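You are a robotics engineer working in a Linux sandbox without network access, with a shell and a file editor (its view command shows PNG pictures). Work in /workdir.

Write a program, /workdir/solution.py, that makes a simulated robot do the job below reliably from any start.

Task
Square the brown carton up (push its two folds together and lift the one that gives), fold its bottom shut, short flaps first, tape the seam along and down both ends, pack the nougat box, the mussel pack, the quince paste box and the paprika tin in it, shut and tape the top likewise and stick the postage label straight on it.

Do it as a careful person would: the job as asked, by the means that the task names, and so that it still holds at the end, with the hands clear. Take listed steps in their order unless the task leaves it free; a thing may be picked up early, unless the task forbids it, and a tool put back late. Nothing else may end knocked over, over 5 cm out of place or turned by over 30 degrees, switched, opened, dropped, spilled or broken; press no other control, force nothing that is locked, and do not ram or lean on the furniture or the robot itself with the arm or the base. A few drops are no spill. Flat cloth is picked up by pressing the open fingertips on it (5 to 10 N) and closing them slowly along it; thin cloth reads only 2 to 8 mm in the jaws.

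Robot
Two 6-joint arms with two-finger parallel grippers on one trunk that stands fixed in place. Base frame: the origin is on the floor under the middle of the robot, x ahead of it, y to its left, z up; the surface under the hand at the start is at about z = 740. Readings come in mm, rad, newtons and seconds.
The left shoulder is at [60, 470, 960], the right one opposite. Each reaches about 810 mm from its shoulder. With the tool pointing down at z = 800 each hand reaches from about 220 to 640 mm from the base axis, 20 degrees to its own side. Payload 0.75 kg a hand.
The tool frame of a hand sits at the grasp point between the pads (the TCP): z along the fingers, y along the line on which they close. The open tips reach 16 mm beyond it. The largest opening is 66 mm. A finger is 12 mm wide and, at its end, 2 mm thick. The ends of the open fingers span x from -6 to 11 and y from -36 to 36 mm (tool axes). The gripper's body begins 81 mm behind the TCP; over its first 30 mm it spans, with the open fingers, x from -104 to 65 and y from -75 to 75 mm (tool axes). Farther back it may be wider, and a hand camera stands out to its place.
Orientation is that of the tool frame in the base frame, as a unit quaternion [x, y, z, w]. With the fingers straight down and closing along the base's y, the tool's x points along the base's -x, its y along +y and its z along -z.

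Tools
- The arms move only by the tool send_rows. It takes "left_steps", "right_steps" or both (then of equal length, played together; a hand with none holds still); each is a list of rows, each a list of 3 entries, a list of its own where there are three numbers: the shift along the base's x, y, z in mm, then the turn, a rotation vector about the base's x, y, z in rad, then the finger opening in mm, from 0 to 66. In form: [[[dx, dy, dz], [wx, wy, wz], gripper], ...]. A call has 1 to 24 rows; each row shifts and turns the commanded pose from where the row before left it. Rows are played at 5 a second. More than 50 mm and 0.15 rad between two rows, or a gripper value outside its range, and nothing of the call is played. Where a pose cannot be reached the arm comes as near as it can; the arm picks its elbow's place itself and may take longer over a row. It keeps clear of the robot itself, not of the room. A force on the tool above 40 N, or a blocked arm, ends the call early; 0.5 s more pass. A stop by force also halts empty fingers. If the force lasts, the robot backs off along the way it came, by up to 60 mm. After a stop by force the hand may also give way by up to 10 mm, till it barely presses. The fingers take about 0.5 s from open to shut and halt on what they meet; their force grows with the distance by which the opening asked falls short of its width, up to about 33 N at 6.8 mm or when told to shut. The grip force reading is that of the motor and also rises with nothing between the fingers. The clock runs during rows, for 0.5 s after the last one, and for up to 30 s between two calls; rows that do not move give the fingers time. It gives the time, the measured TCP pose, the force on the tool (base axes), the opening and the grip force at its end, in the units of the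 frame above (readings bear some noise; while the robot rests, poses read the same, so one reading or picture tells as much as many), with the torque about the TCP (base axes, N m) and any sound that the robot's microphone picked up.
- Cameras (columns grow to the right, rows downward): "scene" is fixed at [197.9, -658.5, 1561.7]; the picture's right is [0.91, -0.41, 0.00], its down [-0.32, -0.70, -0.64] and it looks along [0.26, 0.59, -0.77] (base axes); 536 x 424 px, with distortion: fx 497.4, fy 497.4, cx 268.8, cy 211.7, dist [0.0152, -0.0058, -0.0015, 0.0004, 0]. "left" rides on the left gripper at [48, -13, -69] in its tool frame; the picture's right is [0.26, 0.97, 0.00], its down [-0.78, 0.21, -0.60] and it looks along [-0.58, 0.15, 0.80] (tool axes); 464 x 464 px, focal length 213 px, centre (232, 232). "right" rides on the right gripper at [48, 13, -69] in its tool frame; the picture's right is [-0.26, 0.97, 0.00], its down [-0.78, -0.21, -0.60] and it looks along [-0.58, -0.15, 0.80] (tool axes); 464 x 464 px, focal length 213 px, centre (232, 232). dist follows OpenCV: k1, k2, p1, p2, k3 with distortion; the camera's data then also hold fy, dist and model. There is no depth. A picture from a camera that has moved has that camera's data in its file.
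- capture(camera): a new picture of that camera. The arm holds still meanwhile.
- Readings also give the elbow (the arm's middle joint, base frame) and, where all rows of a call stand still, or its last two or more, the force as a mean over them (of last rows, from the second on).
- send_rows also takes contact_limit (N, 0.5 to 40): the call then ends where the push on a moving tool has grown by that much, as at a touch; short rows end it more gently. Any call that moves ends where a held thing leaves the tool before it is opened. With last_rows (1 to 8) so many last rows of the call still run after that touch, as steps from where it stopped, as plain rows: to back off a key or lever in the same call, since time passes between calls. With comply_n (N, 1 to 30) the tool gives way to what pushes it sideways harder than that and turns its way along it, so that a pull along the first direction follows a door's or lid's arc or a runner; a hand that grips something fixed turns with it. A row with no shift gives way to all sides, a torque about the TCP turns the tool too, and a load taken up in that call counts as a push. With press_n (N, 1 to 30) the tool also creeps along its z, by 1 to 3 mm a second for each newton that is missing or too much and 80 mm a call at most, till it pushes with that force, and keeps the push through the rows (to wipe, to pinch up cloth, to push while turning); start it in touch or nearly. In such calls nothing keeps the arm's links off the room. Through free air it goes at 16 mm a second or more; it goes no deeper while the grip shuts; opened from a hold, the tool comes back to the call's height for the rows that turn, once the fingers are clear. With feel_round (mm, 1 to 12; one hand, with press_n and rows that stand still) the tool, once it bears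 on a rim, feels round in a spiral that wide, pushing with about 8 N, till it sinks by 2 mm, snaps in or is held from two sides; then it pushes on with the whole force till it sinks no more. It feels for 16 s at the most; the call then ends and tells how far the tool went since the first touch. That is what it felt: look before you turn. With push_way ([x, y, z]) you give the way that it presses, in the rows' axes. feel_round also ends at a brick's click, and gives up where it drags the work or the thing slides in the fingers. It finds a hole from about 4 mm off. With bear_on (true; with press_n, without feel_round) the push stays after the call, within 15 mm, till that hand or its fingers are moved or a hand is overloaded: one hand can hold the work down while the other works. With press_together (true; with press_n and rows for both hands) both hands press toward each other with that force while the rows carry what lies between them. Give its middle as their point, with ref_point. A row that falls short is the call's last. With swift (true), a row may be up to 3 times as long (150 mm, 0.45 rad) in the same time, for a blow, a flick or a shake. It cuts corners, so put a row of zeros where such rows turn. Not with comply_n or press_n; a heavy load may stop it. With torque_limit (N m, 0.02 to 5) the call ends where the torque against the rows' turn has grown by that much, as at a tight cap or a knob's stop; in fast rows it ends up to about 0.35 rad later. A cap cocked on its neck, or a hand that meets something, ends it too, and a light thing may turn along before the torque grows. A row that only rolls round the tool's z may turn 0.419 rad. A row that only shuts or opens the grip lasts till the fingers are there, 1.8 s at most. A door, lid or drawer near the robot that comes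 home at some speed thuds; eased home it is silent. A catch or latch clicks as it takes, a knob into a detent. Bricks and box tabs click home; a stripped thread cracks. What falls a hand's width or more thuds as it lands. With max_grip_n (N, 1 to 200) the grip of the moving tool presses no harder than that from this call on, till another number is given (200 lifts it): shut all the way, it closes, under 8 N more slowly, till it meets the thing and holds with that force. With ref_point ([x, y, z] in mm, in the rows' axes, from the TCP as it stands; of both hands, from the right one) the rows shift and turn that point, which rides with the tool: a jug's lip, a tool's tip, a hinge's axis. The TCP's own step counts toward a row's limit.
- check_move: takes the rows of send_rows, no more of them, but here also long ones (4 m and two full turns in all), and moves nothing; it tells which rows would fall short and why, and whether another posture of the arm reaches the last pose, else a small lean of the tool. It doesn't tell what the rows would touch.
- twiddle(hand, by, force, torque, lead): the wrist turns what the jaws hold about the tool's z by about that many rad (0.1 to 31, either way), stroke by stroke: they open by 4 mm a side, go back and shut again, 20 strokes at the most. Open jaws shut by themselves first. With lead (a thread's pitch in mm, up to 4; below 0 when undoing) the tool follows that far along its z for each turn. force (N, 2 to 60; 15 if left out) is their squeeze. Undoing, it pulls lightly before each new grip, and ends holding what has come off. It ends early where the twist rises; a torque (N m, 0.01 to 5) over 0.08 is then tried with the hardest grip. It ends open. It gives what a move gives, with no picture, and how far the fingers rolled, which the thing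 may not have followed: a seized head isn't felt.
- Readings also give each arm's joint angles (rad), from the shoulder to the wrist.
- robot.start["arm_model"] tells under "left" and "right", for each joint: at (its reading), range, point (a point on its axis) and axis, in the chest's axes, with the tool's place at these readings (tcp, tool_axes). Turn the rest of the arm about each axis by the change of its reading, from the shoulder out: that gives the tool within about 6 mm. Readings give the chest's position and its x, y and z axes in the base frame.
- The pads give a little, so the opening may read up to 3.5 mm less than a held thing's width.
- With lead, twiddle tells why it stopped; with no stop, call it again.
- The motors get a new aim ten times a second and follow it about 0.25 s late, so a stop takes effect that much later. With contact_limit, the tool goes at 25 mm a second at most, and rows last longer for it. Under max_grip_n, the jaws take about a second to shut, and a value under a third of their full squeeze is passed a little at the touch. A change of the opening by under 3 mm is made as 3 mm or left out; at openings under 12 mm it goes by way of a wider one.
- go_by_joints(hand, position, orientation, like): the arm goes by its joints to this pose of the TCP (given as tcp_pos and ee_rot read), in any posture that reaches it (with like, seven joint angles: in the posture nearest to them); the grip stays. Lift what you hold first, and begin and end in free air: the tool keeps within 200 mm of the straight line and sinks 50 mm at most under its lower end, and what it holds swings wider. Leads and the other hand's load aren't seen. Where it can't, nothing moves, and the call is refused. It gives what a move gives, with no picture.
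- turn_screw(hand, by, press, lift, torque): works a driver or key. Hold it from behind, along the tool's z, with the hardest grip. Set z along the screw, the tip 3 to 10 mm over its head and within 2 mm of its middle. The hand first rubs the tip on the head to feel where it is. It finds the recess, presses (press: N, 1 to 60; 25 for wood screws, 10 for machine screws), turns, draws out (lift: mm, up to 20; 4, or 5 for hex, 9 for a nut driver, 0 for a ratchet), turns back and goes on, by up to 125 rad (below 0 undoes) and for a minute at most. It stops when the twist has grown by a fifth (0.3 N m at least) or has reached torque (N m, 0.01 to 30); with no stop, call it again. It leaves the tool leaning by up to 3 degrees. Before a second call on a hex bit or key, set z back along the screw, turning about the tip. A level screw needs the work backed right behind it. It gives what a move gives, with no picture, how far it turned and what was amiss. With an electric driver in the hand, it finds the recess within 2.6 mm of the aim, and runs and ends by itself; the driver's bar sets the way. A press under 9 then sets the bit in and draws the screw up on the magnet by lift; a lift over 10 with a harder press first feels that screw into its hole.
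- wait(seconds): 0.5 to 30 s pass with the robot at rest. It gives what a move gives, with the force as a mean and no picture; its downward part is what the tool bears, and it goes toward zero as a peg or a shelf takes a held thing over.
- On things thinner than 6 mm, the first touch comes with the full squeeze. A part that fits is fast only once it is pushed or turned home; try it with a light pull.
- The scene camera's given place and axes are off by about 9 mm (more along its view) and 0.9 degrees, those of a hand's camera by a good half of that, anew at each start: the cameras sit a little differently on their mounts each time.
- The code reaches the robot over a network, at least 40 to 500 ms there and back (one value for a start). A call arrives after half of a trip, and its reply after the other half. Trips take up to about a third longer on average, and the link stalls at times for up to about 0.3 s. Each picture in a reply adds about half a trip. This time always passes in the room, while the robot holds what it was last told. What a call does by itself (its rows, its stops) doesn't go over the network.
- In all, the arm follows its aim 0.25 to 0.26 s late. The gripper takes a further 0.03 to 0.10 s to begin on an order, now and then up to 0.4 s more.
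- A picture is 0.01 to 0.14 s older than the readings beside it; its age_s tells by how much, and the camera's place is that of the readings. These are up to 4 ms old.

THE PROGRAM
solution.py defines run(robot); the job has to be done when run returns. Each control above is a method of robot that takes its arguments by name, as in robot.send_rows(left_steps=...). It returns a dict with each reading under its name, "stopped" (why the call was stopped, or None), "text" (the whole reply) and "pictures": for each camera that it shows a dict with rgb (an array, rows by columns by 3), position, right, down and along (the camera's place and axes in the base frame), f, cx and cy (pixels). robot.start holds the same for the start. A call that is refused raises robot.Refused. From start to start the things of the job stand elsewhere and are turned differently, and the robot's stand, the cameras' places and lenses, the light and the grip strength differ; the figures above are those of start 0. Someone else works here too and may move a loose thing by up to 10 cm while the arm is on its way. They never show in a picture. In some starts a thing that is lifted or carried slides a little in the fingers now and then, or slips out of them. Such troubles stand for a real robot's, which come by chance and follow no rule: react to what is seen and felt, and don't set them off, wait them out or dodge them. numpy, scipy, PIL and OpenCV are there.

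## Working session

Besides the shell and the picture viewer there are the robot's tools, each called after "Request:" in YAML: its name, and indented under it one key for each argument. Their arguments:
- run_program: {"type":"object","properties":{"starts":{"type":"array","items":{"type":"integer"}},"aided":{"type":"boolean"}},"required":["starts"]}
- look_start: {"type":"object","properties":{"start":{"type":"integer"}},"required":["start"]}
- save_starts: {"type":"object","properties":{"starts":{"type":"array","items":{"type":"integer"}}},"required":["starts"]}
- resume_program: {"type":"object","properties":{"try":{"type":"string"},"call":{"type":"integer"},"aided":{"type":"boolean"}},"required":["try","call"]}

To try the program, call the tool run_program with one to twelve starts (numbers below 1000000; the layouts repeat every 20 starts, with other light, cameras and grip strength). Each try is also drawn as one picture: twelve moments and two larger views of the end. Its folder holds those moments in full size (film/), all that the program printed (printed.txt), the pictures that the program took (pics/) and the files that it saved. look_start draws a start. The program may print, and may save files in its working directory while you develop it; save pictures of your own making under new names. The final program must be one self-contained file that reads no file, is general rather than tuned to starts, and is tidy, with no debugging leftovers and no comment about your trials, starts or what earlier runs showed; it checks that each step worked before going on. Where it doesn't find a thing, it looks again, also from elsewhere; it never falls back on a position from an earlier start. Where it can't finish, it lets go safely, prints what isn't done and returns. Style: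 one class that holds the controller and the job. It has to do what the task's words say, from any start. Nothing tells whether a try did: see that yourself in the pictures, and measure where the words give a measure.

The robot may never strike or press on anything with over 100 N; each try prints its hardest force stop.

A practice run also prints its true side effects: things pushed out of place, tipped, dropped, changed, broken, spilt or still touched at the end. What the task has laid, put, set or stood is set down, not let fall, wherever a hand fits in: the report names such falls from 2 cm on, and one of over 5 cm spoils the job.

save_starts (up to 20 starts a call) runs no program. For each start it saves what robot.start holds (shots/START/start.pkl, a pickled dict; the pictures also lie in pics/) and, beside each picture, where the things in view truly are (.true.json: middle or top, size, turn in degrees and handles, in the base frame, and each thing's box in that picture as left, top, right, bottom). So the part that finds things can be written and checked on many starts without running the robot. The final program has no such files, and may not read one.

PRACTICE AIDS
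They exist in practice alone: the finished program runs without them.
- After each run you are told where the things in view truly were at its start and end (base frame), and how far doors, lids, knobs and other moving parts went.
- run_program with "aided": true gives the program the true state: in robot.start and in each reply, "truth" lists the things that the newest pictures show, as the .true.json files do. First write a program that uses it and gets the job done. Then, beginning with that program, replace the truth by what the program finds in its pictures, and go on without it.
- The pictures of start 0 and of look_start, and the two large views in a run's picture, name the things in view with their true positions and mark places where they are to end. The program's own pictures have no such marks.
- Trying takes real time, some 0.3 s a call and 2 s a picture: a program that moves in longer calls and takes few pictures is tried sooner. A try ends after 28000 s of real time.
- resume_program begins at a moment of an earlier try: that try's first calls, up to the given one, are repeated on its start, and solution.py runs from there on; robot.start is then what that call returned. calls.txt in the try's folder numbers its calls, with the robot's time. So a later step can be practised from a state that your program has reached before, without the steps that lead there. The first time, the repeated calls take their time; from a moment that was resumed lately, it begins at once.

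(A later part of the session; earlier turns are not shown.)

```bash
cd /workdir; ls; wc -l src/*.py; cat src/35_handling.py
```

```text
__pycache__
build.py
ck1.py
ck2.py
ckl.py
core.py
crop.py
dev.py
dry.py
dryall.sh
e1.py
ed.py
fl.py
fl2.py
fl3.py
ft.py
fv.py
last.sh
lg.sh
mem.py
mkmap.py
mont.py
old
pics
q.py
runs
shots
solution.py
src
start0
stub_dev.py
sv.py
t10.py
t11.py
t11b.py
t12.py
t13.py
t14.py
t15.py
t16.py
t17.py
t18.py
t19.py
t19b.py
t19c.py
t20.py
t21.py
t22.py
t23.py
t24.py
t25.py
t26.py
t5.py
t6.py
t7.py
t8.py
t9.py
topview.py
tv.py
v
vt.py
x_roll.py
x_t2.py
x_tape.py
x_var.py
    62 src/00_head.py
   172 src/10_math.py
   115 src/12_vision.py
   131 src/14_match.py
   205 src/15_carton.py
    67 src/16_shapes.py
    98 src/17_fit.py
   381 src/20_motion.py
   256 src/30_eyes.py
   123 src/35_handling.py
   136 src/40_places.py
   229 src/50_square.py
   305 src/60_shut.py
   191 src/70_pack.py
    74 src/80_label.py
    27 src/90_job.py
  2572 total
    # ------------------------------------------------------------------ taking things and letting go
    # A stroke that takes a thing begins: over it, close to it, at it, lifted a little, lifted clear.

    def approach(self, name, plan):
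        """Brings a hand close to a thing, with a last look on the way; gives the stroke that plan made for it."""
        for _ in range(4):
            stroke = plan()
            self.begin(stroke, busy=self.pushing())
            moved = self.spot(name, [self.snapshot(stroke.hand)])
            if moved is None:
                self.find_again(name)
            elif moved < 15:
                stroke, before = plan(), stroke
                if stroke.hand == before.hand and np.abs(stroke.q[0] - before.q[0]).max() < 0.6:
                    self.trace([stroke], [1])
                    self.settle(stroke.hand, tolerance=1.5)
                    return stroke
        raise RuntimeError(f"the {name} cannot be got at")

    def set_about(self, *strokes):
        """Takes hands to the starts of strokes at the carton, and makes sure that it has stayed where it was."""
        self.begin(*strokes)
        self.settle(*(stroke.hand for stroke in strokes))
        self.check_carton([self.snapshot(camera) for camera in CAMERAS])

    def knead(self, stroke, mark, gap, step=8.0):
        """Goes on to a waypoint while the fingers close on a flap that slides between them."""
        for _ in range(3):
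            try:
                self.trace([stroke], [mark], step, grips={"right": gap})
                return
            except RuntimeError as stop:
                if "left the tool" not in str(stop):
                    raise

    def pinch_flap(self):
        self.set_grip("right", 0, max_grip_n=200)
        if not 0.8 < self.gap("right") < 8:
            self.set_grip("right", 36)
            raise RuntimeError("the flap was missed")

    def grasp(self, name, stroke, width, force, balls):
        """Goes on to a thing, grips it and lifts it."""
        hand = stroke.hand
        self.trace([stroke], [2], 10)
        if norm(self.pose(hand)[0] - stroke.pos[2]) > 9:
            raise RuntimeError(f"the fingers did not get round the {name}")
        self.settle(hand)
        self.set_grip(hand, 0, 5, max_grip_n=force)
        if abs(self.gap(hand) - width) > 4.5:
            self.set_grip(hand, stroke.opening)
            raise RuntimeError(f"the {name} was missed")
        self.held[hand], self.load[hand] = name, balls
        if name != "gun" or name not in self.homes:
            self.homes[name] = stroke, self.things[name]
        self.world = {key: b for key, b in self.world.items() if not key.startswith(name)}
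        self.trace([stroke], [3], 6)
        self.trace([stroke], [4], 15)

    def let_go(self, hand, opening):
        self.set_grip(hand, opening, 4)
        self.unload(hand)

    def unload(self, hand):
        self.load[hand], self.point[hand] = np.zeros((0, 4)), TIP
        return self.held.pop(hand)

    def put_back(self, hand):
        """Sets what a hand holds down where it was taken from; the gun, where it lay at first."""
        name = self.held[hand]
        stroke, thing = self.homes[name]
        self.travel(hand, stroke.q[4], pace=0.7)
        self.trace([stroke], [3])
        self.settle(hand)
        self.glide({hand: [(stroke.pos[2] - 3 * Z, stroke.rot[2])]}, 6)
        self.let_go(hand, stroke.opening)
        self.note(name, thing.shape, thing.place)
        self.trace([stroke], [1, 0])

    def withdraw(self, hand):
        """Stops a hand pushing or pinching, and backs it off by the freest way."""
        if self.push[hand].any():
            self.press({hand: np.zeros(3)}, 2)
        if hand not in self.held:
            self.point[hand] = TIP
        if hand not in self.held and self.gap(hand) > 1.5 and self.grip[hand] < OPEN:
            self.set_grip(hand, min(self.gap(hand) + 25, OPEN))
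        pos, rot = self.goal(hand)
        if self.clearance(hand, self.joints(hand)) > 30:
            return
        back = -rot[:, 2]
        ways = unit(np.array([Z, back, Z + back, Z + 2 * back * [1, 1, 0], 3 * Z + back]))
        q = inverse(hand, pos + ways[:, None] * np.linspace(5, 70, 14)[:, None], np.broadcast_to(rot, (5, 14, 3, 3)),
                    self.aim[hand][4] + self.offset[hand][4] < 0)
        room = self.clearance(hand, np.nan_to_num(q))
        merit = np.where(np.isnan(q).any((1, 2)), -np.inf, (room + 4 * np.minimum(room, 0)).mean(-1) + 6 * ways[:, 2])
        self.shift(hand, 70 * ways[np.argmax(merit)], step=15)

    def free_hands(self):
        """Gets both hands clear and empty; gives the things that have slipped from them, and where."""
        lost = [(self.tip(hand), self.unload(hand)) for hand in list(self.held)
                if self.held[hand] != "label" and self.gap(hand) < 10]
        for step in (self.withdraw, self.withdraw, self.put_back):
            for hand in ("right", "left"):
                if step == self.withdraw or hand in self.held:
                    with suppress(*self.troubles):
                        step(hand)
        return lost

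    def attempt(self, step, *arguments):
        """Tries a step; where it fails, frees the hands and looks how things stand.

        A step for which no way was found makes the plans from then on accept a little less room.
        """
        before, readings = self.carton, self.now
        try:
            step(*arguments)
        except self.troubles as trouble:
            print(f"{step.__name__}: {trouble}")
            self.daring = min(self.daring + 3 * (self.now is readings), 9)
            for point, name in self.free_hands():
                self.find_again(name, point)
            self.see_anyhow(before)
```

```bash
cd /workdir; cat src/70_pack.py src/90_job.py
```

```text
    # ------------------------------------------------------------------ packing

    def plan_spread(self, carton):
        """Each hand bends a long flap outward, so that a hand fits in."""
        strokes = []
        for hand, index in long_sides(carton).items():
            inward, start = SIDE[hand] * lid(carton)[2], np.clip(carton.flaps[TOP, index], -30, 25)
            rot, tilt, _, roll = tool_options([15, 22, 30, 38, 46], heading(inward) + np.arange(-75, 76, 15))
            across = np.degrees(np.arctan2(rot[..., 2] @ inward, -rot[:, 2, 2]))
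            pos = [on_flap(flap(carton, TOP, index, angle), -1, rot)
                   for angle in np.r_[start + 15, start + 15, np.linspace(start, -95, 7)]]
            pos = [pos[0] + 50 * Z, *pos[1:], pos[-1] + 60 * Z - 15 * inward, pos[-1] + 110 * Z]
            cost = np.where(across < 39, (tilt + across) / 20 + 2 * (roll == 0), np.inf)
            strokes.append(self.choose(hand, np.stack(pos, 1), rot[:, None], cost, 12, 0, opening=0,
                                       ignore=(f"carton flap {TOP}{index}",), beside=strokes and strokes[0]))
        return strokes

    def spread(self):
        strokes = self.plan_spread(self.carton)
        self.set_about(*strokes)
        self.trace(strokes, [1], 20)
        self.trace(strokes, range(2, 9), 10)
        self.call("wait", seconds=3)
        self.believe(folded(self.carton, TOP, {FRONT: -52, BACK: -52}))
        self.trace(strokes, [9, 10], 15)
        self.see_carton(loose=[TOP])

    def size_of(self, name):
        return 2 * self.things[name].shape.boxes[0].half

    def plan_move(self, hand, name, place, grips, there=None, turning=None, heights=()):
        """Takes a thing at its place by one of some grips, and sets it down there, turned so, from some heights."""
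        path = [(there + (turning @ grips.held_pos[..., None])[..., 0] + height, turning @ grips.held_rot) for height in heights]
        if place is not None:
            path = [(placed(grips.pos, place) + z * Z, spin(Z, place[3]) @ grips.rot) for z in (85, 25, 0, 15, 70)] + path
        width = self.size_of(name)[1]
        stroke = self.choose(hand, *stacked(path), grips.cost, 12, -4, leap=[4] * (len(path) > 5),
                             opening=min(width + 10, OPEN), touch=(name, "table", "board", f"carton flap {BOTTOM}"))
        return changed(stroke, grip=picked(grips, stroke.index), opening=min(width + 22, OPEN))

    def plan_pack(self, carton, name, hand, place=None):
        """Things at the ends go in leaning about their inner lower edge, to keep the hand off the short flaps."""
        (_, ahead, left), size, way = lid(carton), self.size_of(name), np.sign(SLOTS[name][0])
        grips = box_grips(size, [-16, -8, 0, 8, 16], [-16, -8, 0, 8, 16])
        i, lean, yaw = grid(np.arange(len(grips.pos)), [12, 16, 20, 24] if way else [0], [0, 180])
        leaning, half = spin(left, -way * lean), way * size[1] / 2 * ahead
        return self.plan_move(hand, name, place, changed(picked(grips, i), cost=grips.cost[i] + lean / 8),
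                              self.slot(carton, name)[:3] - half + leaning @ half,
                              leaning @ spin(Z, heading(left) + yaw),
                              [z * Z - way * inward * ahead for z, inward in ((195, 8), (110, 8), (30, 4), (0, 0))])

    def plan_relay(self, hand, name, spot=None):
        """Takes a thing however it can be reached, to set it down at a spot."""
        size, place = self.size_of(name), self.things[name].place
        grips = box_grips(size, np.arange(-48, 49, 12), vec(-0.2, 0, 0.2) * size[0], np.arange(-20, 21, 10), [-16, 0, 16])
        if spot is None:
            return self.plan_move(hand, name, place, grips)
        i, yaw = grid(np.arange(len(grips.pos)), [0, 180])
        return self.plan_move(hand, name, place, picked(grips, i), spot[:3], spin(Z, spot[3] + yaw), np.outer([70, 35, 12, -3], Z))

    def slot(self, carton, name):
        """The place for a thing in the carton: its own, or where that is too small for it, on top of what is there."""
        (_, ahead, left), size = lid(carton), self.size_of(name)
        along, aside = SLOTS[name]
        aside = np.sign(aside) * min(abs(aside), (WIDTH - size[0]) / 2 - 4)
        place = vec(*(carton.pos + along * ahead + aside * left)[:2], self.table + 2 * BOARD, heading(left))
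        footprint = placed(plane(*np.outer(size[:2], np.linspace(-0.46, 0.46, 7)), 10).reshape(-1, 3), place)
        for b in self.inside.values():
            if box_distance(b, (footprint - carton.pos) @ carton.rot).min() < 0 and not along:
                return vec(*(carton.pos + np.clip(carton.rot @ b.centre @ left, -30, 30) * left)[:2],
                           place[2] + 2 * b.half[2], place[3])
        return place

    def meeting_spots(self):
        """Spots of the table where the left hand could leave a thing for the right one, and how bad each is."""
        points = plane(np.arange(max(self.table_edge + 45, 240), 560, 15), np.arange(-260, 260, 15), self.table).reshape(-1, 3)
        bad = sum(np.maximum(norm((points - shoulder(hand))[:, :2]) - reach, 0) / 15
                  for hand, reach in (("left", 610), ("right", 560)))
        for height, wanted in ((20, 80), (70, 80), (110, 110), (150, 110)):
            room = [box_distance(b, points + height * Z) for name, b in self.world.items()
                    if not name.startswith(("table", "board"))]
            bad = bad + np.maximum(wanted - np.min(room, 0), 0) / 15
        rim = np.abs(self.on_board(points))
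        return points, bad + np.maximum(35 - rim, 0) / 3

    def best_spot(self, name, points, bad, strain):
        """The place of least strain where a thing lies flat and free at one of the less bad points, or None."""
        edges = self.things[name].shape.edges[:, :3]
        i, yaw = grid(np.argsort(bad)[:200], np.arange(0, 180, 15))
        places = np.column_stack([points[i], yaw])
        within = self.on_board(placed(edges, places))
        places[:, 2] += TRAY * (within.min(-1) > 0)
        good = ((within.min(-1) > 0) | (within.max(-1) < -8)) & (self.room_for(placed(edges, places) + 20 * Z) > 17)
        found = []
        for count, place in enumerate(places[good][np.argsort((bad[i] + 2 * self.rng.random(len(i)))[good])][:200]):
            if count > 25 and found:
                break
            with suppress(RuntimeError):
                found.append((strain(place), count, place))
        return min(found)[2] if found else None

    def meeting_spot(self, hand, name):
        """The place where a hand best leaves a thing for the right one to pack, or None."""
        return self.best_spot(name, *self.meeting_spots(), lambda place: (
            self.plan_pack(self.carton, name, "right", place).strain + self.plan_relay(hand, name, place).strain))

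    def parking_spot(self, hand, name, due):
        """A place on the board where a thing is well away from the one that is due, or None."""
        points = self.meeting_spots()[0]
        points = points[self.on_board(points) > 20]
        return self.best_spot(name, points, -norm(points - self.things[due].place[:3]) / 20,
                              lambda place: self.plan_relay(hand, name, place).strain)

    def move_good(self, name, plan, place):
        stroke, size = self.approach(name, plan), self.size_of(name)
        hand, grip = stroke.hand, stroke.grip
        self.grasp(name, stroke, size[1], 15, fill(box((size[2] / 2 * Z - grip.held_pos) @ grip.held_rot, size, grip.held_rot.T), 12))
        self.travel(hand, stroke.q[5], pace=0.8)
        for j, step in ((6, 20), (7, 12)):
            self.trace([stroke], [j], step)
            self.settle(hand)
        self.trace([stroke], [8], 6)
        self.let_go(hand, min(size[1] + 10, OPEN))
        self.note(name, self.things[name].shape, place)
        self.trace([stroke], [7, 6, 5], 15)
        if self.spot(name, [self.snapshot(hand)]) is None:
            self.find_again(name)

    def easiest(self, plan):
        """The stroke of the hand that can best carry out a plan, or None."""
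        strokes = []
        for hand in SIDE:
            with suppress(RuntimeError):
                strokes.append(plan(hand))
        return min(strokes, key=lambda stroke: stroke.strain, default=None)

    def relay(self, name, find_spot):
        """Moves a thing to a spot outside the carton; tells whether there was a way to."""
        taking = self.easiest(lambda hand: self.plan_relay(hand, name))
        spot = find_spot(taking.hand, name) if taking else None
        if spot is not None:
            self.move_good(name, lambda: self.plan_relay(taking.hand, name, spot), spot)
        return spot is not None

    def pack_next(self):
        """Takes a thing to the carton, or to where the hand that reaches into the carton can take it.

        The things for the carton's ends go in first; one that is not yet due is moved only to make way.
        """
        waiting = [name for name in GOODS if name not in self.inside]
        due = [name for name in waiting if SLOTS[name][0]] or waiting[:1]
        for name in due:
            def plan(hand):
                return self.plan_pack(self.carton, name, hand, self.things[name].place)

            packing = self.easiest(plan)
            if (not packing or (packing.strain > 12 and name not in self.passed)) and self.relay(name, self.meeting_spot):
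                self.passed.add(name)
                return
            if packing:
                self.move_good(name, lambda: plan(packing.hand), self.slot(self.carton, name))
                self.see_carton(loose=[TOP], hands=[packing.hand])
                return
        others = set(waiting) - self.parked - {due[0]}
        for name in sorted(others, key=lambda other: norm(self.things[other].place[:2] - self.things[due[0]].place[:2])):
            if self.relay(name, lambda hand, name: self.parking_spot(hand, name, due[0])):
                self.parked.add(name)
                return
        raise RuntimeError(f"no hand can take the {due[0]}")

    def pack(self):
        def whole_plan(carton):
            strokes = [self.plan_pack(carton, name, "right") for name in list(GOODS)[:2]]
            return strokes + [Record(strain=2 * self.meeting_spots()[1].min())]

        for _ in range(3):
            if self.carton.flaps[TOP, [FRONT, BACK]].max() > -30:
                self.bring(self.plan_spread, self.carry, (380, -150, -20))
                self.attempt(self.spread)
        if not self.inside:
            self.bring(whole_plan, self.carry, (380, -280, -10), (35, 70, 15))
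        for _ in range(24):
            self.attempt(self.pack_next)
            for name in GOODS:
                if name not in self.inside and self.within(self.things[name].place):
                    b, carton = self.world.pop(name), self.carton
                    self.inside[name] = box((b.centre - carton.pos) @ carton.rot, 2 * b.half, carton.rot.T @ b.rot)
            self.imagine(self.carton)
            if len(self.inside) == len(GOODS):
                return
        raise RuntimeError("not all things are in the carton")
    # ------------------------------------------------------------------ the job

    def steps(self):
        return {"looking over the table": self.survey,
                "squaring the carton up": self.square_up,
                "shutting and taping its bottom": lambda: self.shut(BOTTOM),
                "turning it over": self.turn_over,
                "packing it": self.pack,
                "shutting and taping its top": lambda: self.shut(TOP),
                "sticking the label on": self.stick_label}

    def work(self):
        steps = self.steps()
        try:
            for name in list(steps):
                steps[name]()
                del steps[name]
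        except self.troubles as trouble:
            print(f"Stopped, as {trouble}. Not done: {', '.join(steps)}.")
        self.free_hands()
        for hand in SIDE:
            with suppress(*self.troubles):
                self.rest(hand)


def run(robot):
    Packer(robot).work()
```

```bash
cd /workdir; cat src/00_head.py src/20_motion.py
```

```text
"""Squares up a flat carton, shuts and tapes its bottom, packs it, seals it and labels it.

Lengths are in mm and poses are true poses in the base frame: the joint readings plus
offsets that the program finds from its own pictures.
"""
import itertools
from contextlib import suppress
from types import SimpleNamespace as Record

import cv2
import numpy as np
from scipy.sparse.csgraph import dijkstra
from scipy.spatial.transform import Rotation

X, Y, Z = np.eye(3)
SIDE = {"left": -1.0, "right": 1.0}
OTHER = {"left": "right", "right": "left"}
CAMERAS = ("left", "right", "scene")
TABLE = 740.0

# The arms.
LOW = np.array([-3.054, -1.815, 0.035, -3.054, -1.832, -3.054])
HIGH = np.array([3.054, 1.221, 3.106, 3.054, 2.199, 3.054])
UPPER_ARM, ELBOW_BEND, FOREARM, HAND = np.hypot(300, 60), np.arctan2(60, 300), 300.0, 199.7
STIFFNESS = np.array([200.0, 300.0, 300.0, 100.0, 100.0, 30.0])
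JOINT_COST = np.array([1.5, 1.5, 1.2, 0.6, 0.7, 0.5])
TIP = np.array([0.0, 0.0, 16.0])
# The balls (x, y, z, radius) round a hand that the robot keeps clear of its own body.
SHELL = np.array([(0, 0, -32, 49), (0, 45, -80, 31), (0, -45, -80, 31), (-85, 0, -112, 28), (42, 0, -86, 22),
                  (0, 0, -150, 25), (0, 0, -200, 25)], float)
OPEN = 66.0
ANCHOR = 24.0  # the force with which one hand holds the carton down while the other tapes it

# The first look round: where each hand's camera goes, the spot of the table it looks at, and its roll.
SURVEY = {"left": [(350, 0, 1000, 450, 200, 0), (300, 400, 1050, 400, 150, -30), (300, 0, 1000, 400, -200, -30),
                   (330, 100, 1120, 560, 0, 0), (380, 50, 1000, 400, -150, 150), (350, 50, 1000, 400, 200, 150),
                   (380, 220, 1120, 450, 100, 120), (500, 350, 1000, 450, 200, 30), (250, 100, 1000, 450, 200, 90),
                   (330, 250, 1150, 480, 150, 0)],
          "right": [(350, 0, 1000, 450, -200, 0), (400, -150, 1000, 500, 50, 30), (350, -100, 1000, 400, 100, 150),
                    (350, -150, 1000, 500, 0, -120), (250, -350, 1000, 450, -450, 120),
                    (500, -400, 1050, 400, -200, -90), (480, -300, 1000, 400, -500, -90),
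                    (250, -600, 1050, 450, -500, 30), (330, -450, 1130, 500, -400, -60), (330, -200, 1130, 520, -200, 0)]}

# The carton: its inner size, its flaps and its board. Walls go front, right, back, left; ends go bottom, top.
LENGTH, WIDTH, FLAP, BOARD = 210.0, 145.0, 73.0, 3.7
FRONT, RIGHT, BACK, LEFT = range(4)
BOTTOM, TOP = range(2)
HINGE = (48.5, 45.0, 48.5, 45.0)
HALF_LONG, HALF_WIDE = LENGTH / 2 + BOARD, WIDTH / 2 + BOARD
LIKELY, SURE = 0.26, 0.33  # how well its edges show where the carton is taken to be

# The other things: sizes, and the tones (with their spread) that they show against white.
GOODS = {"nougat box": ((135, 52, 22), "cream"), "mussel pack": ((100, 56, 28), "blue"),
         "quince paste box": ((70, 50, 36), "yellow"), "paprika tin": ((48, 38, 66), "red")}
SLOTS = {"nougat box": (-63, 0), "mussel pack": (65, 0), "quince paste box": (0, 28), "paprika tin": (0, -40)}
LABEL, FEEDER, BOARDS, TRAY = (114, 76), (118, 120, 75), ("goods", "gun"), 8.0
GUN_GRIP, GUN_WIDTH, ROLLER = np.array([-52.0, -18.0, -9.0]), 21.7, np.array([141.5, -50.5, 0.0])
COLOURS = {"wood": ((-0.37, 0.25, 0.33), (0.4, 0.06, 0.08)), "card": ((-0.24, 0.16, 0.32), (0.4, 0.04, 0.07)),
           "white": ((0.1, 0, 0), (0.3, 0.04, 0.05)), "cream": ((0, 0.055, 0.11), (0.4, 0.055, 0.065)),
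           "blue": ((-0.65, -0.43, -0.4), (0.6, 0.25, 0.22)), "yellow": ((-0.1, 0.11, 1.1), (0.5, 0.12, 0.45)),
           "red": ((-0.8, 0.98, 0.28), (0.6, 0.33, 0.35)), "orange": ((-0.5, 0.37, 0.72), (0.5, 0.12, 0.25)),
           "slate": ((-0.85, -0.05, -0.09), (0.4, 0.07, 0.09))}

class Packer:
    """The arms' controller, the eyes and the job."""

    def __init__(self, robot):
        self.robot = robot
        self.now = robot.start
        self.rng = np.random.default_rng(0)
        self.offset = {h: np.zeros(6) for h in SIDE}
        self.grip = {h: OPEN for h in SIDE}
        self.load = {h: np.zeros((0, 4)) for h in SIDE}
        self.point = {h: TIP for h in SIDE}
        self.aim, self.slip, self.trim, self.push, self.sent = {}, {}, {}, {}, {}
        for hand in SIDE:
            self.restart(hand)
        self.table, self.table_edge = TABLE, 0.0
        self.body = [box((0, 0, 724), (360, 1400, 200))] + [box(shoulder(h) - 100 * Z, (200, 200, 120), corner=100) for h in SIDE]
        self.world = {"stand": box((0, 0, 730), (350, 1400, 200))}
        self.errors = {camera: np.zeros(12) for camera in CAMERAS}
        self.mount, self.white, self.things, self.held, self.homes = {}, {}, {}, {}, {}
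        self.troubles = RuntimeError, robot.Refused
        self.carton, self.doubted, self.taped, self.sealed = None, None, set(), set()
        self.passed, self.parked, self.inside = set(), set(), {}
        self.heard, self.daring, self.firmer, self.fold_heights = "", 0, 0, (7, 10, 5.5, 8.5)

    # ------------------------------------------------------------------ readings

    def call(self, name, **arguments):
        reply = getattr(self.robot, name)(**arguments)
        if "t" in reply:
            self.now = reply
            self.heard += str(reply.get("heard", ""))
        return reply

    def reading(self, hand):
        """The joint angles as read, freed of their noise by the steadier reading of the tool's pose."""
        rough = np.delete(np.array(self.now[hand + "_joint angles"], float), 2)
        fine = inverse(hand, *self.read_pose(hand), rough[4] < 0)
        return fine if np.abs(fine - rough).max() < 0.02 else rough

    def read_pose(self, hand):
        return (np.array(self.now[hand + "_tcp_pos"], float),
                Rotation.from_quat(self.now[hand + "_ee_rot"]).as_matrix())

    def joints(self, hand):
        return self.reading(hand) + self.offset[hand]

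    def pose(self, hand):
        """Where the tool is."""
        return forward(hand, self.joints(hand))

    def goal(self, hand):
        """Where the tool was last told to be."""
        return forward(hand, self.aim[hand] + self.offset[hand])

    def tip(self, hand):
        """Where the point that the hand works with is."""
        pos, rot = self.pose(hand)
        return pos + rot @ self.point[hand]

    def gap(self, hand):
        return self.now[hand + "_finger_gap"]

    def pushing(self):
        return tuple(hand for hand in SIDE if self.push[hand].any())

    def restart(self, hand):
        """Takes the arm to be told to stay where it is, as it is after a stop."""
        self.aim[hand] = self.reading(hand)
        self.slip[hand], self.trim[hand], self.push[hand] = np.zeros(6), np.zeros(6), np.zeros(3)
        self.sent[hand] = forward(hand, self.aim[hand] - joint_drag(hand, self.aim[hand])[0])

    # ------------------------------------------------------------------ moving

    def command(self, hand, q):
        """Aims at true joint angles q and gives the angles to command for them."""
        aim = q - self.offset[hand]
        step = aim - self.aim[hand]
        sag, friction = joint_drag(hand, aim)
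        self.slip[hand] = np.clip(self.slip[hand] + step / 0.001, -1, 1)
        self.trim[hand] = self.trim[hand] * np.exp(-np.abs(step) / 0.25)
        self.aim[hand] = aim
        give = joint_give(hand, q, self.push[hand], self.point[hand]) if self.push[hand].any() else 0
        return aim - sag + self.slip[hand] * friction + self.trim[hand] + give

    def follow(self, paths, grips=None, pushes=None, **options):
        """Plays joint paths (one row each entry) of one or both hands.

        On the way, the force that a hand pushes with changes evenly to the one in pushes, and stays.
        """
        self.grip.update(grips or {})
        rows = {hand: [] for hand in paths}
        count = max(map(len, paths.values()))
        for i in range(count):
            for hand, force in (pushes or {}).items():
                self.push[hand] = self.push[hand] + (force - self.push[hand]) / (count - i)
            poses = {h: forward(h, self.command(h, path[min(i, len(path) - 1)])) for h, path in paths.items()}
            size = max(max(norm(pos - self.sent[h][0]) / 49, norm(rotvec(rot @ self.sent[h][1].T)) / 0.147)
                       for h, (pos, rot) in poses.items())
            for hand, pose in poses.items():
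                for pos, rot in zip(*between(self.sent[hand], pose, int(size) + 1)):
                    shift = np.round(pos - self.sent[hand][0], 1)
                    swing = np.round(rotvec(rot @ self.sent[hand][1].T), 3)
                    self.sent[hand] = self.sent[hand][0] + shift, turn(swing) @ self.sent[hand][1]
                    rows[hand].append([shift.tolist(), swing.tolist(), float(self.grip[hand])])
        for first in range(0, len(rows[hand]), 24):
            reply = self.call("send_rows", **{h + "_steps": r[first:first + 24] for h, r in rows.items()}, **options)
            short = [h for h in paths if any(key.startswith(h + " hand out of reach") for key in reply)]
            if reply["stopped"] or short:
                for hand in SIDE if reply["stopped"] else paths:
                    self.restart(hand)
                    if short:
                        self.by_joints(hand, self.joints(hand))
                raise RuntimeError(reply["stopped"] or f"the {short[0]} hand fell short")

    def solve(self, hand, pos, rot):
        """The joint path for a row of tool poses, in the wrist's present posture."""
        path = inverse(hand, np.asarray(pos, float), rot, self.aim[hand][4] + self.offset[hand][4] < 0)
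        if np.isnan(path).any():
            raise RuntimeError(f"the {hand} hand cannot reach")
        return path

    def glide(self, ways, step=25.0, **options):
        """Moves hands in step with each other along straight lines through their lists of poses."""
        last, paths = {hand: self.goal(hand) for hand in ways}, {hand: [] for hand in ways}
        for poses in zip(*ways.values()):
            poses = dict(zip(ways, poses))
            count = max(max(norm(pos - last[h][0]) / step, norm(rotvec(rot @ last[h][1].T)) / 0.1, 1)
                        for h, (pos, rot) in poses.items())
            for hand, pose in poses.items():
                paths[hand] += list(self.solve(hand, *between(last[hand], pose, int(np.ceil(count - 1e-6)))))
            last = poses
        self.follow(paths, **options)

    def trace(self, strokes, marks, step=25.0, **options):
        """Moves hands through some waypoints of their strokes."""
        self.glide({s.hand: [(s.pos[j], s.rot[j]) for j in marks] for s in strokes}, step, **options)

    def shift(self, hand, *moves, step=25.0, **options):
        pos, rot = self.goal(hand)
        self.glide({hand: [(pos + move, rot) for move in np.cumsum(moves, 0)]}, step, **options)

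    def press(self, pushes, rows=4):
        """Changes the forces that hands push with where they are."""
        self.follow({h: [self.aim[h] + self.offset[h]] * rows for h in pushes}, pushes=pushes)

    def set_grip(self, hand, opening, rows=3, **options):
        self.follow({hand: [self.aim[hand] + self.offset[hand]] * rows}, {hand: opening}, **options)

    def settle(self, *hands, tolerance=2.0):
        """Nudges hands in free air until they stand where they were told to."""
        for _ in range(3):
            paths = {}
            for hand in hands:
                if norm(self.pose(hand)[0] - self.goal(hand)[0]) > tolerance:
                    error = self.reading(hand) - self.aim[hand]
                    error = np.where(np.abs(error) > vec(1.5, 1.5, 2, 4, 4, 6) / 1000, np.clip(error, -0.04, 0.04), 0)
                    way = np.where(error == 0, self.slip[hand], -np.sign(error))
                    # A joint that must turn back is led short, so that it does not overshoot.
                    short = 0.2 * (way - self.slip[hand]) * joint_drag(hand, self.aim[hand])[1]
                    self.trim[hand], self.slip[hand] = self.trim[hand] - error - short, way
                    paths[hand] = [self.aim[hand] + self.offset[hand]] * 2
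            if not paths:
                return
            self.follow(paths)

    def held_up(self):
        """How far each hand stays above where it was told to be."""
        return vec(*(self.pose(hand)[0][2] - self.goal(hand)[0][2] for hand in SIDE))

    def sink(self, hands, by, **options):
        self.glide({hand: [(self.goal(hand)[0] - by * Z, self.goal(hand)[1])] for hand in hands}, 4, **options)

    def touch_down(self):
        """Lowers each hand little by little until it rests on the table."""
        free = self.held_up()
        for _ in range(7):
            free = np.minimum(free, self.held_up())
            aloft = list(itertools.compress(SIDE, self.held_up() - free < 3.5))
            if aloft:
                self.sink(aloft, 2.5)

    # ------------------------------------------------------------------ planning

    def balls(self, hand, q, opening=None):
        """Centres and radii of balls that fill the arm, and how many of them (the first) may touch things."""
        fingers, body = hand_balls(hand, self.grip[hand] if opening is None else opening)
        local = np.vstack([self.load[hand], fingers, body])
        elbow, wrist, pos, rot = links(hand, q)
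        part = np.linspace(0, 0.85, 6)[:, None]
        centres = np.concatenate([pos[..., None, :] + local[:, :3] @ np.swapaxes(rot, -1, -2),
                                  elbow[..., None, :] + part * (wrist - elbow)[..., None, :]], -2)
        return centres, np.r_[local[:, 3], np.full(6, 38.0)], len(local) - len(body)

    def clearance(self, hand, q, opening=None, touch=(), ignore=(), other=None):
        """How far the arm stays from everything at each of the joint vectors q.

        The fingers and what they hold may meet the things named in touch. The other arm is taken
        to stand at the joint angles other, or where it is.
        """
        centres, radii, soft = self.balls(hand, q, opening)
        lowest, highest = centres.reshape(-1, 3).min(0) - 100, centres.reshape(-1, 3).max(0) + 100
        room = np.full(q.shape[:-1], 60.0)
        for name, b in self.world.items():
            span = np.abs(b.rot) @ b.half
            if name.startswith(tuple(ignore)) or (b.centre + span < lowest).any() or (b.centre - span > highest).any():
                continue
            first = soft if name.startswith(tuple(touch)) else 0
            room = np.minimum(room, (box_distance(b, centres[..., first:, :]) - radii[first:]).min(-1))
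        if lowest[0] < 200 and "stand" not in ignore:
            # The robot refuses to come nearer to its own body, so that room counts threefold.
            room = np.minimum(room, 3 * (room_from(self.body, SHELL, *forward(hand, q - self.offset[hand])) - 6))
        if "arm" not in ignore:
            theirs, their_radii, _ = self.balls(OTHER[hand], self.joints(OTHER[hand]) if other is None else other)
            room = np.minimum(room, apart(centres, radii, theirs, their_radii) - 10)
        return room

    def choose(self, hand, pos, rot, cost=0.0, want=20.0, least=3.0, leap=(), opening=OPEN, touch=(), ignore=(),
               beside=None):
        """Picks the best of several strokes, given as poses [option, waypoint].

        Gives a record with the option's index, its poses, its joint angles and its strain (lower is
        better). From the waypoints in leap, the arm will travel to the next by any way. Meanwhile,
        the other hand may go through the stroke beside.
        """
        pos, rot = np.broadcast_arrays(np.asarray(pos, float)[..., None], rot)
        pos, count, least = pos[..., 0], len(pos), least - self.daring
        q = np.concatenate([inverse(hand, pos, rot, flipped) for flipped in (False, True)])
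        read = q - self.offset[hand]
        slack = np.minimum(read - LOW, HIGH - read).min((-1, -2))
        slack = np.minimum(slack, q[..., 2].min(-1) - ELBOW_BEND - 0.38 + self.daring / 100)
        slack = np.minimum(slack, np.abs(read[..., 4]).min(-1) - 0.15)
        steps = np.abs(np.diff(q, axis=1))
        jump = np.delete(steps, list(leap), 1).max((-1, -2), initial=0)
        way_there = 0.3 * np.abs(q[:, 0] - self.joints(hand)) @ JOINT_COST
        score = (np.tile(cost + np.zeros(count), 2) + 10 * np.maximum(0.3 - slack, 0) + way_there
                 + 0.3 * steps[:, list(leap)].sum(1) @ JOINT_COST)
        order = [i for i in np.argsort(score) if slack[i] > 0.05 and jump[i] < 1.2 and score[i] < np.inf][:1200]
        best = None
        for first in range(0, len(order), 24):
            some = np.array(order[first:first + 24])
            if best and score[some[0]] > best.score:
                break
            room = self.clearance(hand, q[some], opening, touch, ignore + ("arm",)).min(-1)
            if beside and room.max() > least:
                mine, theirs = self.balls(hand, q[some], opening), self.balls(beside.hand, beside.q, beside.opening)
                for j in range(0, len(beside.q), len(beside.q) // 6 + 1):
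                    room = np.minimum(room, apart(mine[0][:, j], mine[1], theirs[0][j], theirs[1]) - 5)
            total = np.where(room > least, score[some] + 0.4 * np.maximum(want - room, 0), np.inf)
            k = np.argmin(total)
            if total[k] < (best.score if best else np.inf):
                index = some[k] % count
                best = Record(hand=hand, index=index, q=q[some[k]], pos=pos[index].copy(), rot=rot[index],
                              score=total[k], strain=total[k] - way_there[some[k]], opening=opening)
        if not best:
            raise RuntimeError(f"the {hand} hand cannot get there")
        return best

    def route(self, hand, start, end, margin=25.0, **contact):
        """Joint waypoints from start to end that keep clear of everything, by a margin if they can."""
        ends = np.array([start, end])
        end_points = forward(hand, ends)[0]
        end_room = np.minimum(self.clearance(hand, ends, **contact), 0.8 * margin) - 3

        def clear(q):
            away = norm(forward(hand, q)[0][:, None] - end_points) + 60 * norm((q[:, None] - ends)[..., 3:])
            return self.clearance(hand, q, **contact) > np.minimum(end_room + margin * away / 125, margin).min(-1)

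        def passable(a, b):
            return clear(np.linspace(a, b, int(np.abs(b - a) @ JOINT_COST / 0.07) + 3)).all()

        if passable(start, end):
            return [end]
        nodes = [start, end]
        for q in ends:
            pos, rot = forward(hand, q)
            ways = [Z, -rot[:, 2], unit(Z - rot[:, 2] + 1e-6), unit(shoulder(hand) + 400 * Z - pos)]
            lifted = pos + np.array([way * far for way in ways for far in (40, 90, 160, 250)])
            nodes += list(inverse(hand, lifted, np.broadcast_to(rot, (len(lifted), 3, 3)), q[4] < 0))
        nodes = np.array([q for q in nodes if not np.isnan(q).any()])
        for spread in (0.15, 0.3, 0.5):
            a, b = (nodes[self.rng.integers(len(nodes), size=90)] for _ in range(2))
            mixed = a + self.rng.random((90, 1)) * (b - a) + self.rng.normal(0, spread, (90, 6))
            mixed[:, 1] -= self.rng.random(90) * 2 * spread
            extra = np.vstack([nodes[2:], mixed])
            read = extra - self.offset[hand]
            extra = extra[((read > LOW + 0.08) & (read < HIGH - 0.08)).all(-1) & (extra[:, 2] > 0.4)]
            nodes = np.vstack([ends, extra[clear(extra)]])
            length = norm((nodes[:, None] - nodes) * JOINT_COST) + 0.15
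            length[0, 1] = length[1, 0] = np.inf
            passed = set()
            for _ in range(150):
                far, before = dijkstra(length + 0.15 * length ** 2, indices=1, return_predecessors=True)
                if np.isinf(far[0]):
                    break
                chain = [0]
                while chain[-1] != 1:
                    chain.append(before[chain[-1]])
                for i, j in zip(chain, chain[1:]):
                    if (i, j) not in passed and not passable(nodes[i], nodes[j]):
                        length[i, j] = length[j, i] = np.inf
                        break
                    passed.add((i, j))
                else:
                    return list(nodes[chain[1:]])
        if margin > 8:
            return self.route(hand, start, end, margin / 2, **contact)
        raise RuntimeError(f"no clear way for the {hand} arm")

    def by_joints(self, hand, q, depth=0):
        """One straight move in joint space, for where rows would meet the wrist's singularity."""
        before = self.aim[hand], self.slip[hand], self.trim[hand]
        command = self.command(hand, q)
        pos, rot = forward(hand, command)
        try:
            reply = self.call("go_by_joints", hand=hand, position=pos.tolist(), like=np.insert(command, 2, 0).tolist(),
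                              orientation=Rotation.from_matrix(rot).as_quat().tolist())
        except self.robot.Refused as refusal:
            self.aim[hand], self.slip[hand], self.trim[hand] = before
            if depth == 3:
                raise RuntimeError(str(refusal)) from refusal
            middle = (self.aim[hand] + self.offset[hand] + q) / 2
            if abs(middle[4]) < 0.15:
                middle[4] = np.copysign(0.15, middle[4])
            self.by_joints(hand, middle, depth + 1)
            self.by_joints(hand, q, depth + 1)
            return
        self.sent[hand] = pos, rot
        if reply["stopped"]:
            for h in SIDE:
                self.restart(h)
            raise RuntimeError(reply["stopped"])

    def pass_through(self, hand, waypoints, grips, pace):
        last, path = self.aim[hand] + self.offset[hand], []
        for q in waypoints:
            wrist = vec(last[4], q[4]) - self.offset[hand][4]
            if wrist[0] * wrist[1] < 0 or np.abs(wrist).min() < 0.14:
                if path:
                    self.follow({hand: path}, grips)
                self.by_joints(hand, q)
                path = []
            else:
                pos, rot = forward(hand, np.linspace(last, q, 11))
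                rows = max(norm(np.diff(pos, axis=0)).max() * 10 / 45, np.abs(q - last).max() / 0.16,
                           norm(rotvec(rot[1:] @ np.swapaxes(rot[:-1], 1, 2))).max() * 10 / 0.135)
                path += list(np.linspace(last, q, int(rows / pace) + 2)[1:])
            last = q
        self.follow({hand: path + [last]}, grips)
        if np.abs(self.joints(hand) - last).max() > 0.1:
            self.restart(hand)
            raise RuntimeError(f"the {hand} arm did not arrive")

    def travel(self, hand, end, grip=None, pace=1.0):
        """Takes the arm through free air to the joint angles end."""
        grip = self.grip[hand] if grip is None else grip
        if grip != self.grip[hand] and self.clearance(hand, self.joints(hand), OPEN) < 5:
            self.travel(hand, end, None, pace)
            self.set_grip(hand, grip)
            return
        for tries_left in (2, 1, 0):
            waypoints = self.route(hand, self.aim[hand] + self.offset[hand], end, opening=max(grip, self.grip[hand]))
            try:
                self.pass_through(hand, waypoints, {hand: grip}, pace)
                return
            except RuntimeError:
                if not tries_left or (hand in self.held and self.gap(hand) < 10):
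                    raise

    def rest(self, hand):
        self.travel(hand, inverse(hand, vec(280, -520 * SIDE[hand], 1050), frame(-Z, x=-X)))

    def begin(self, *strokes, busy=(), pace=1.0):
        """Takes hands to the starts of their strokes; an arm that is in the way, and not busy, makes room."""
        for stroke in strokes:
            other = OTHER[stroke.hand]
            way = stroke.q if len(strokes) == 1 else stroke.q[:1]
            if other not in busy and self.clearance(stroke.hand, way, ignore=tuple(self.world)).min() < 25:
                self.rest(other)
            self.travel(stroke.hand, stroke.q[0], None if stroke.hand in self.held else stroke.opening, pace)
            busy += (stroke.hand,)
```

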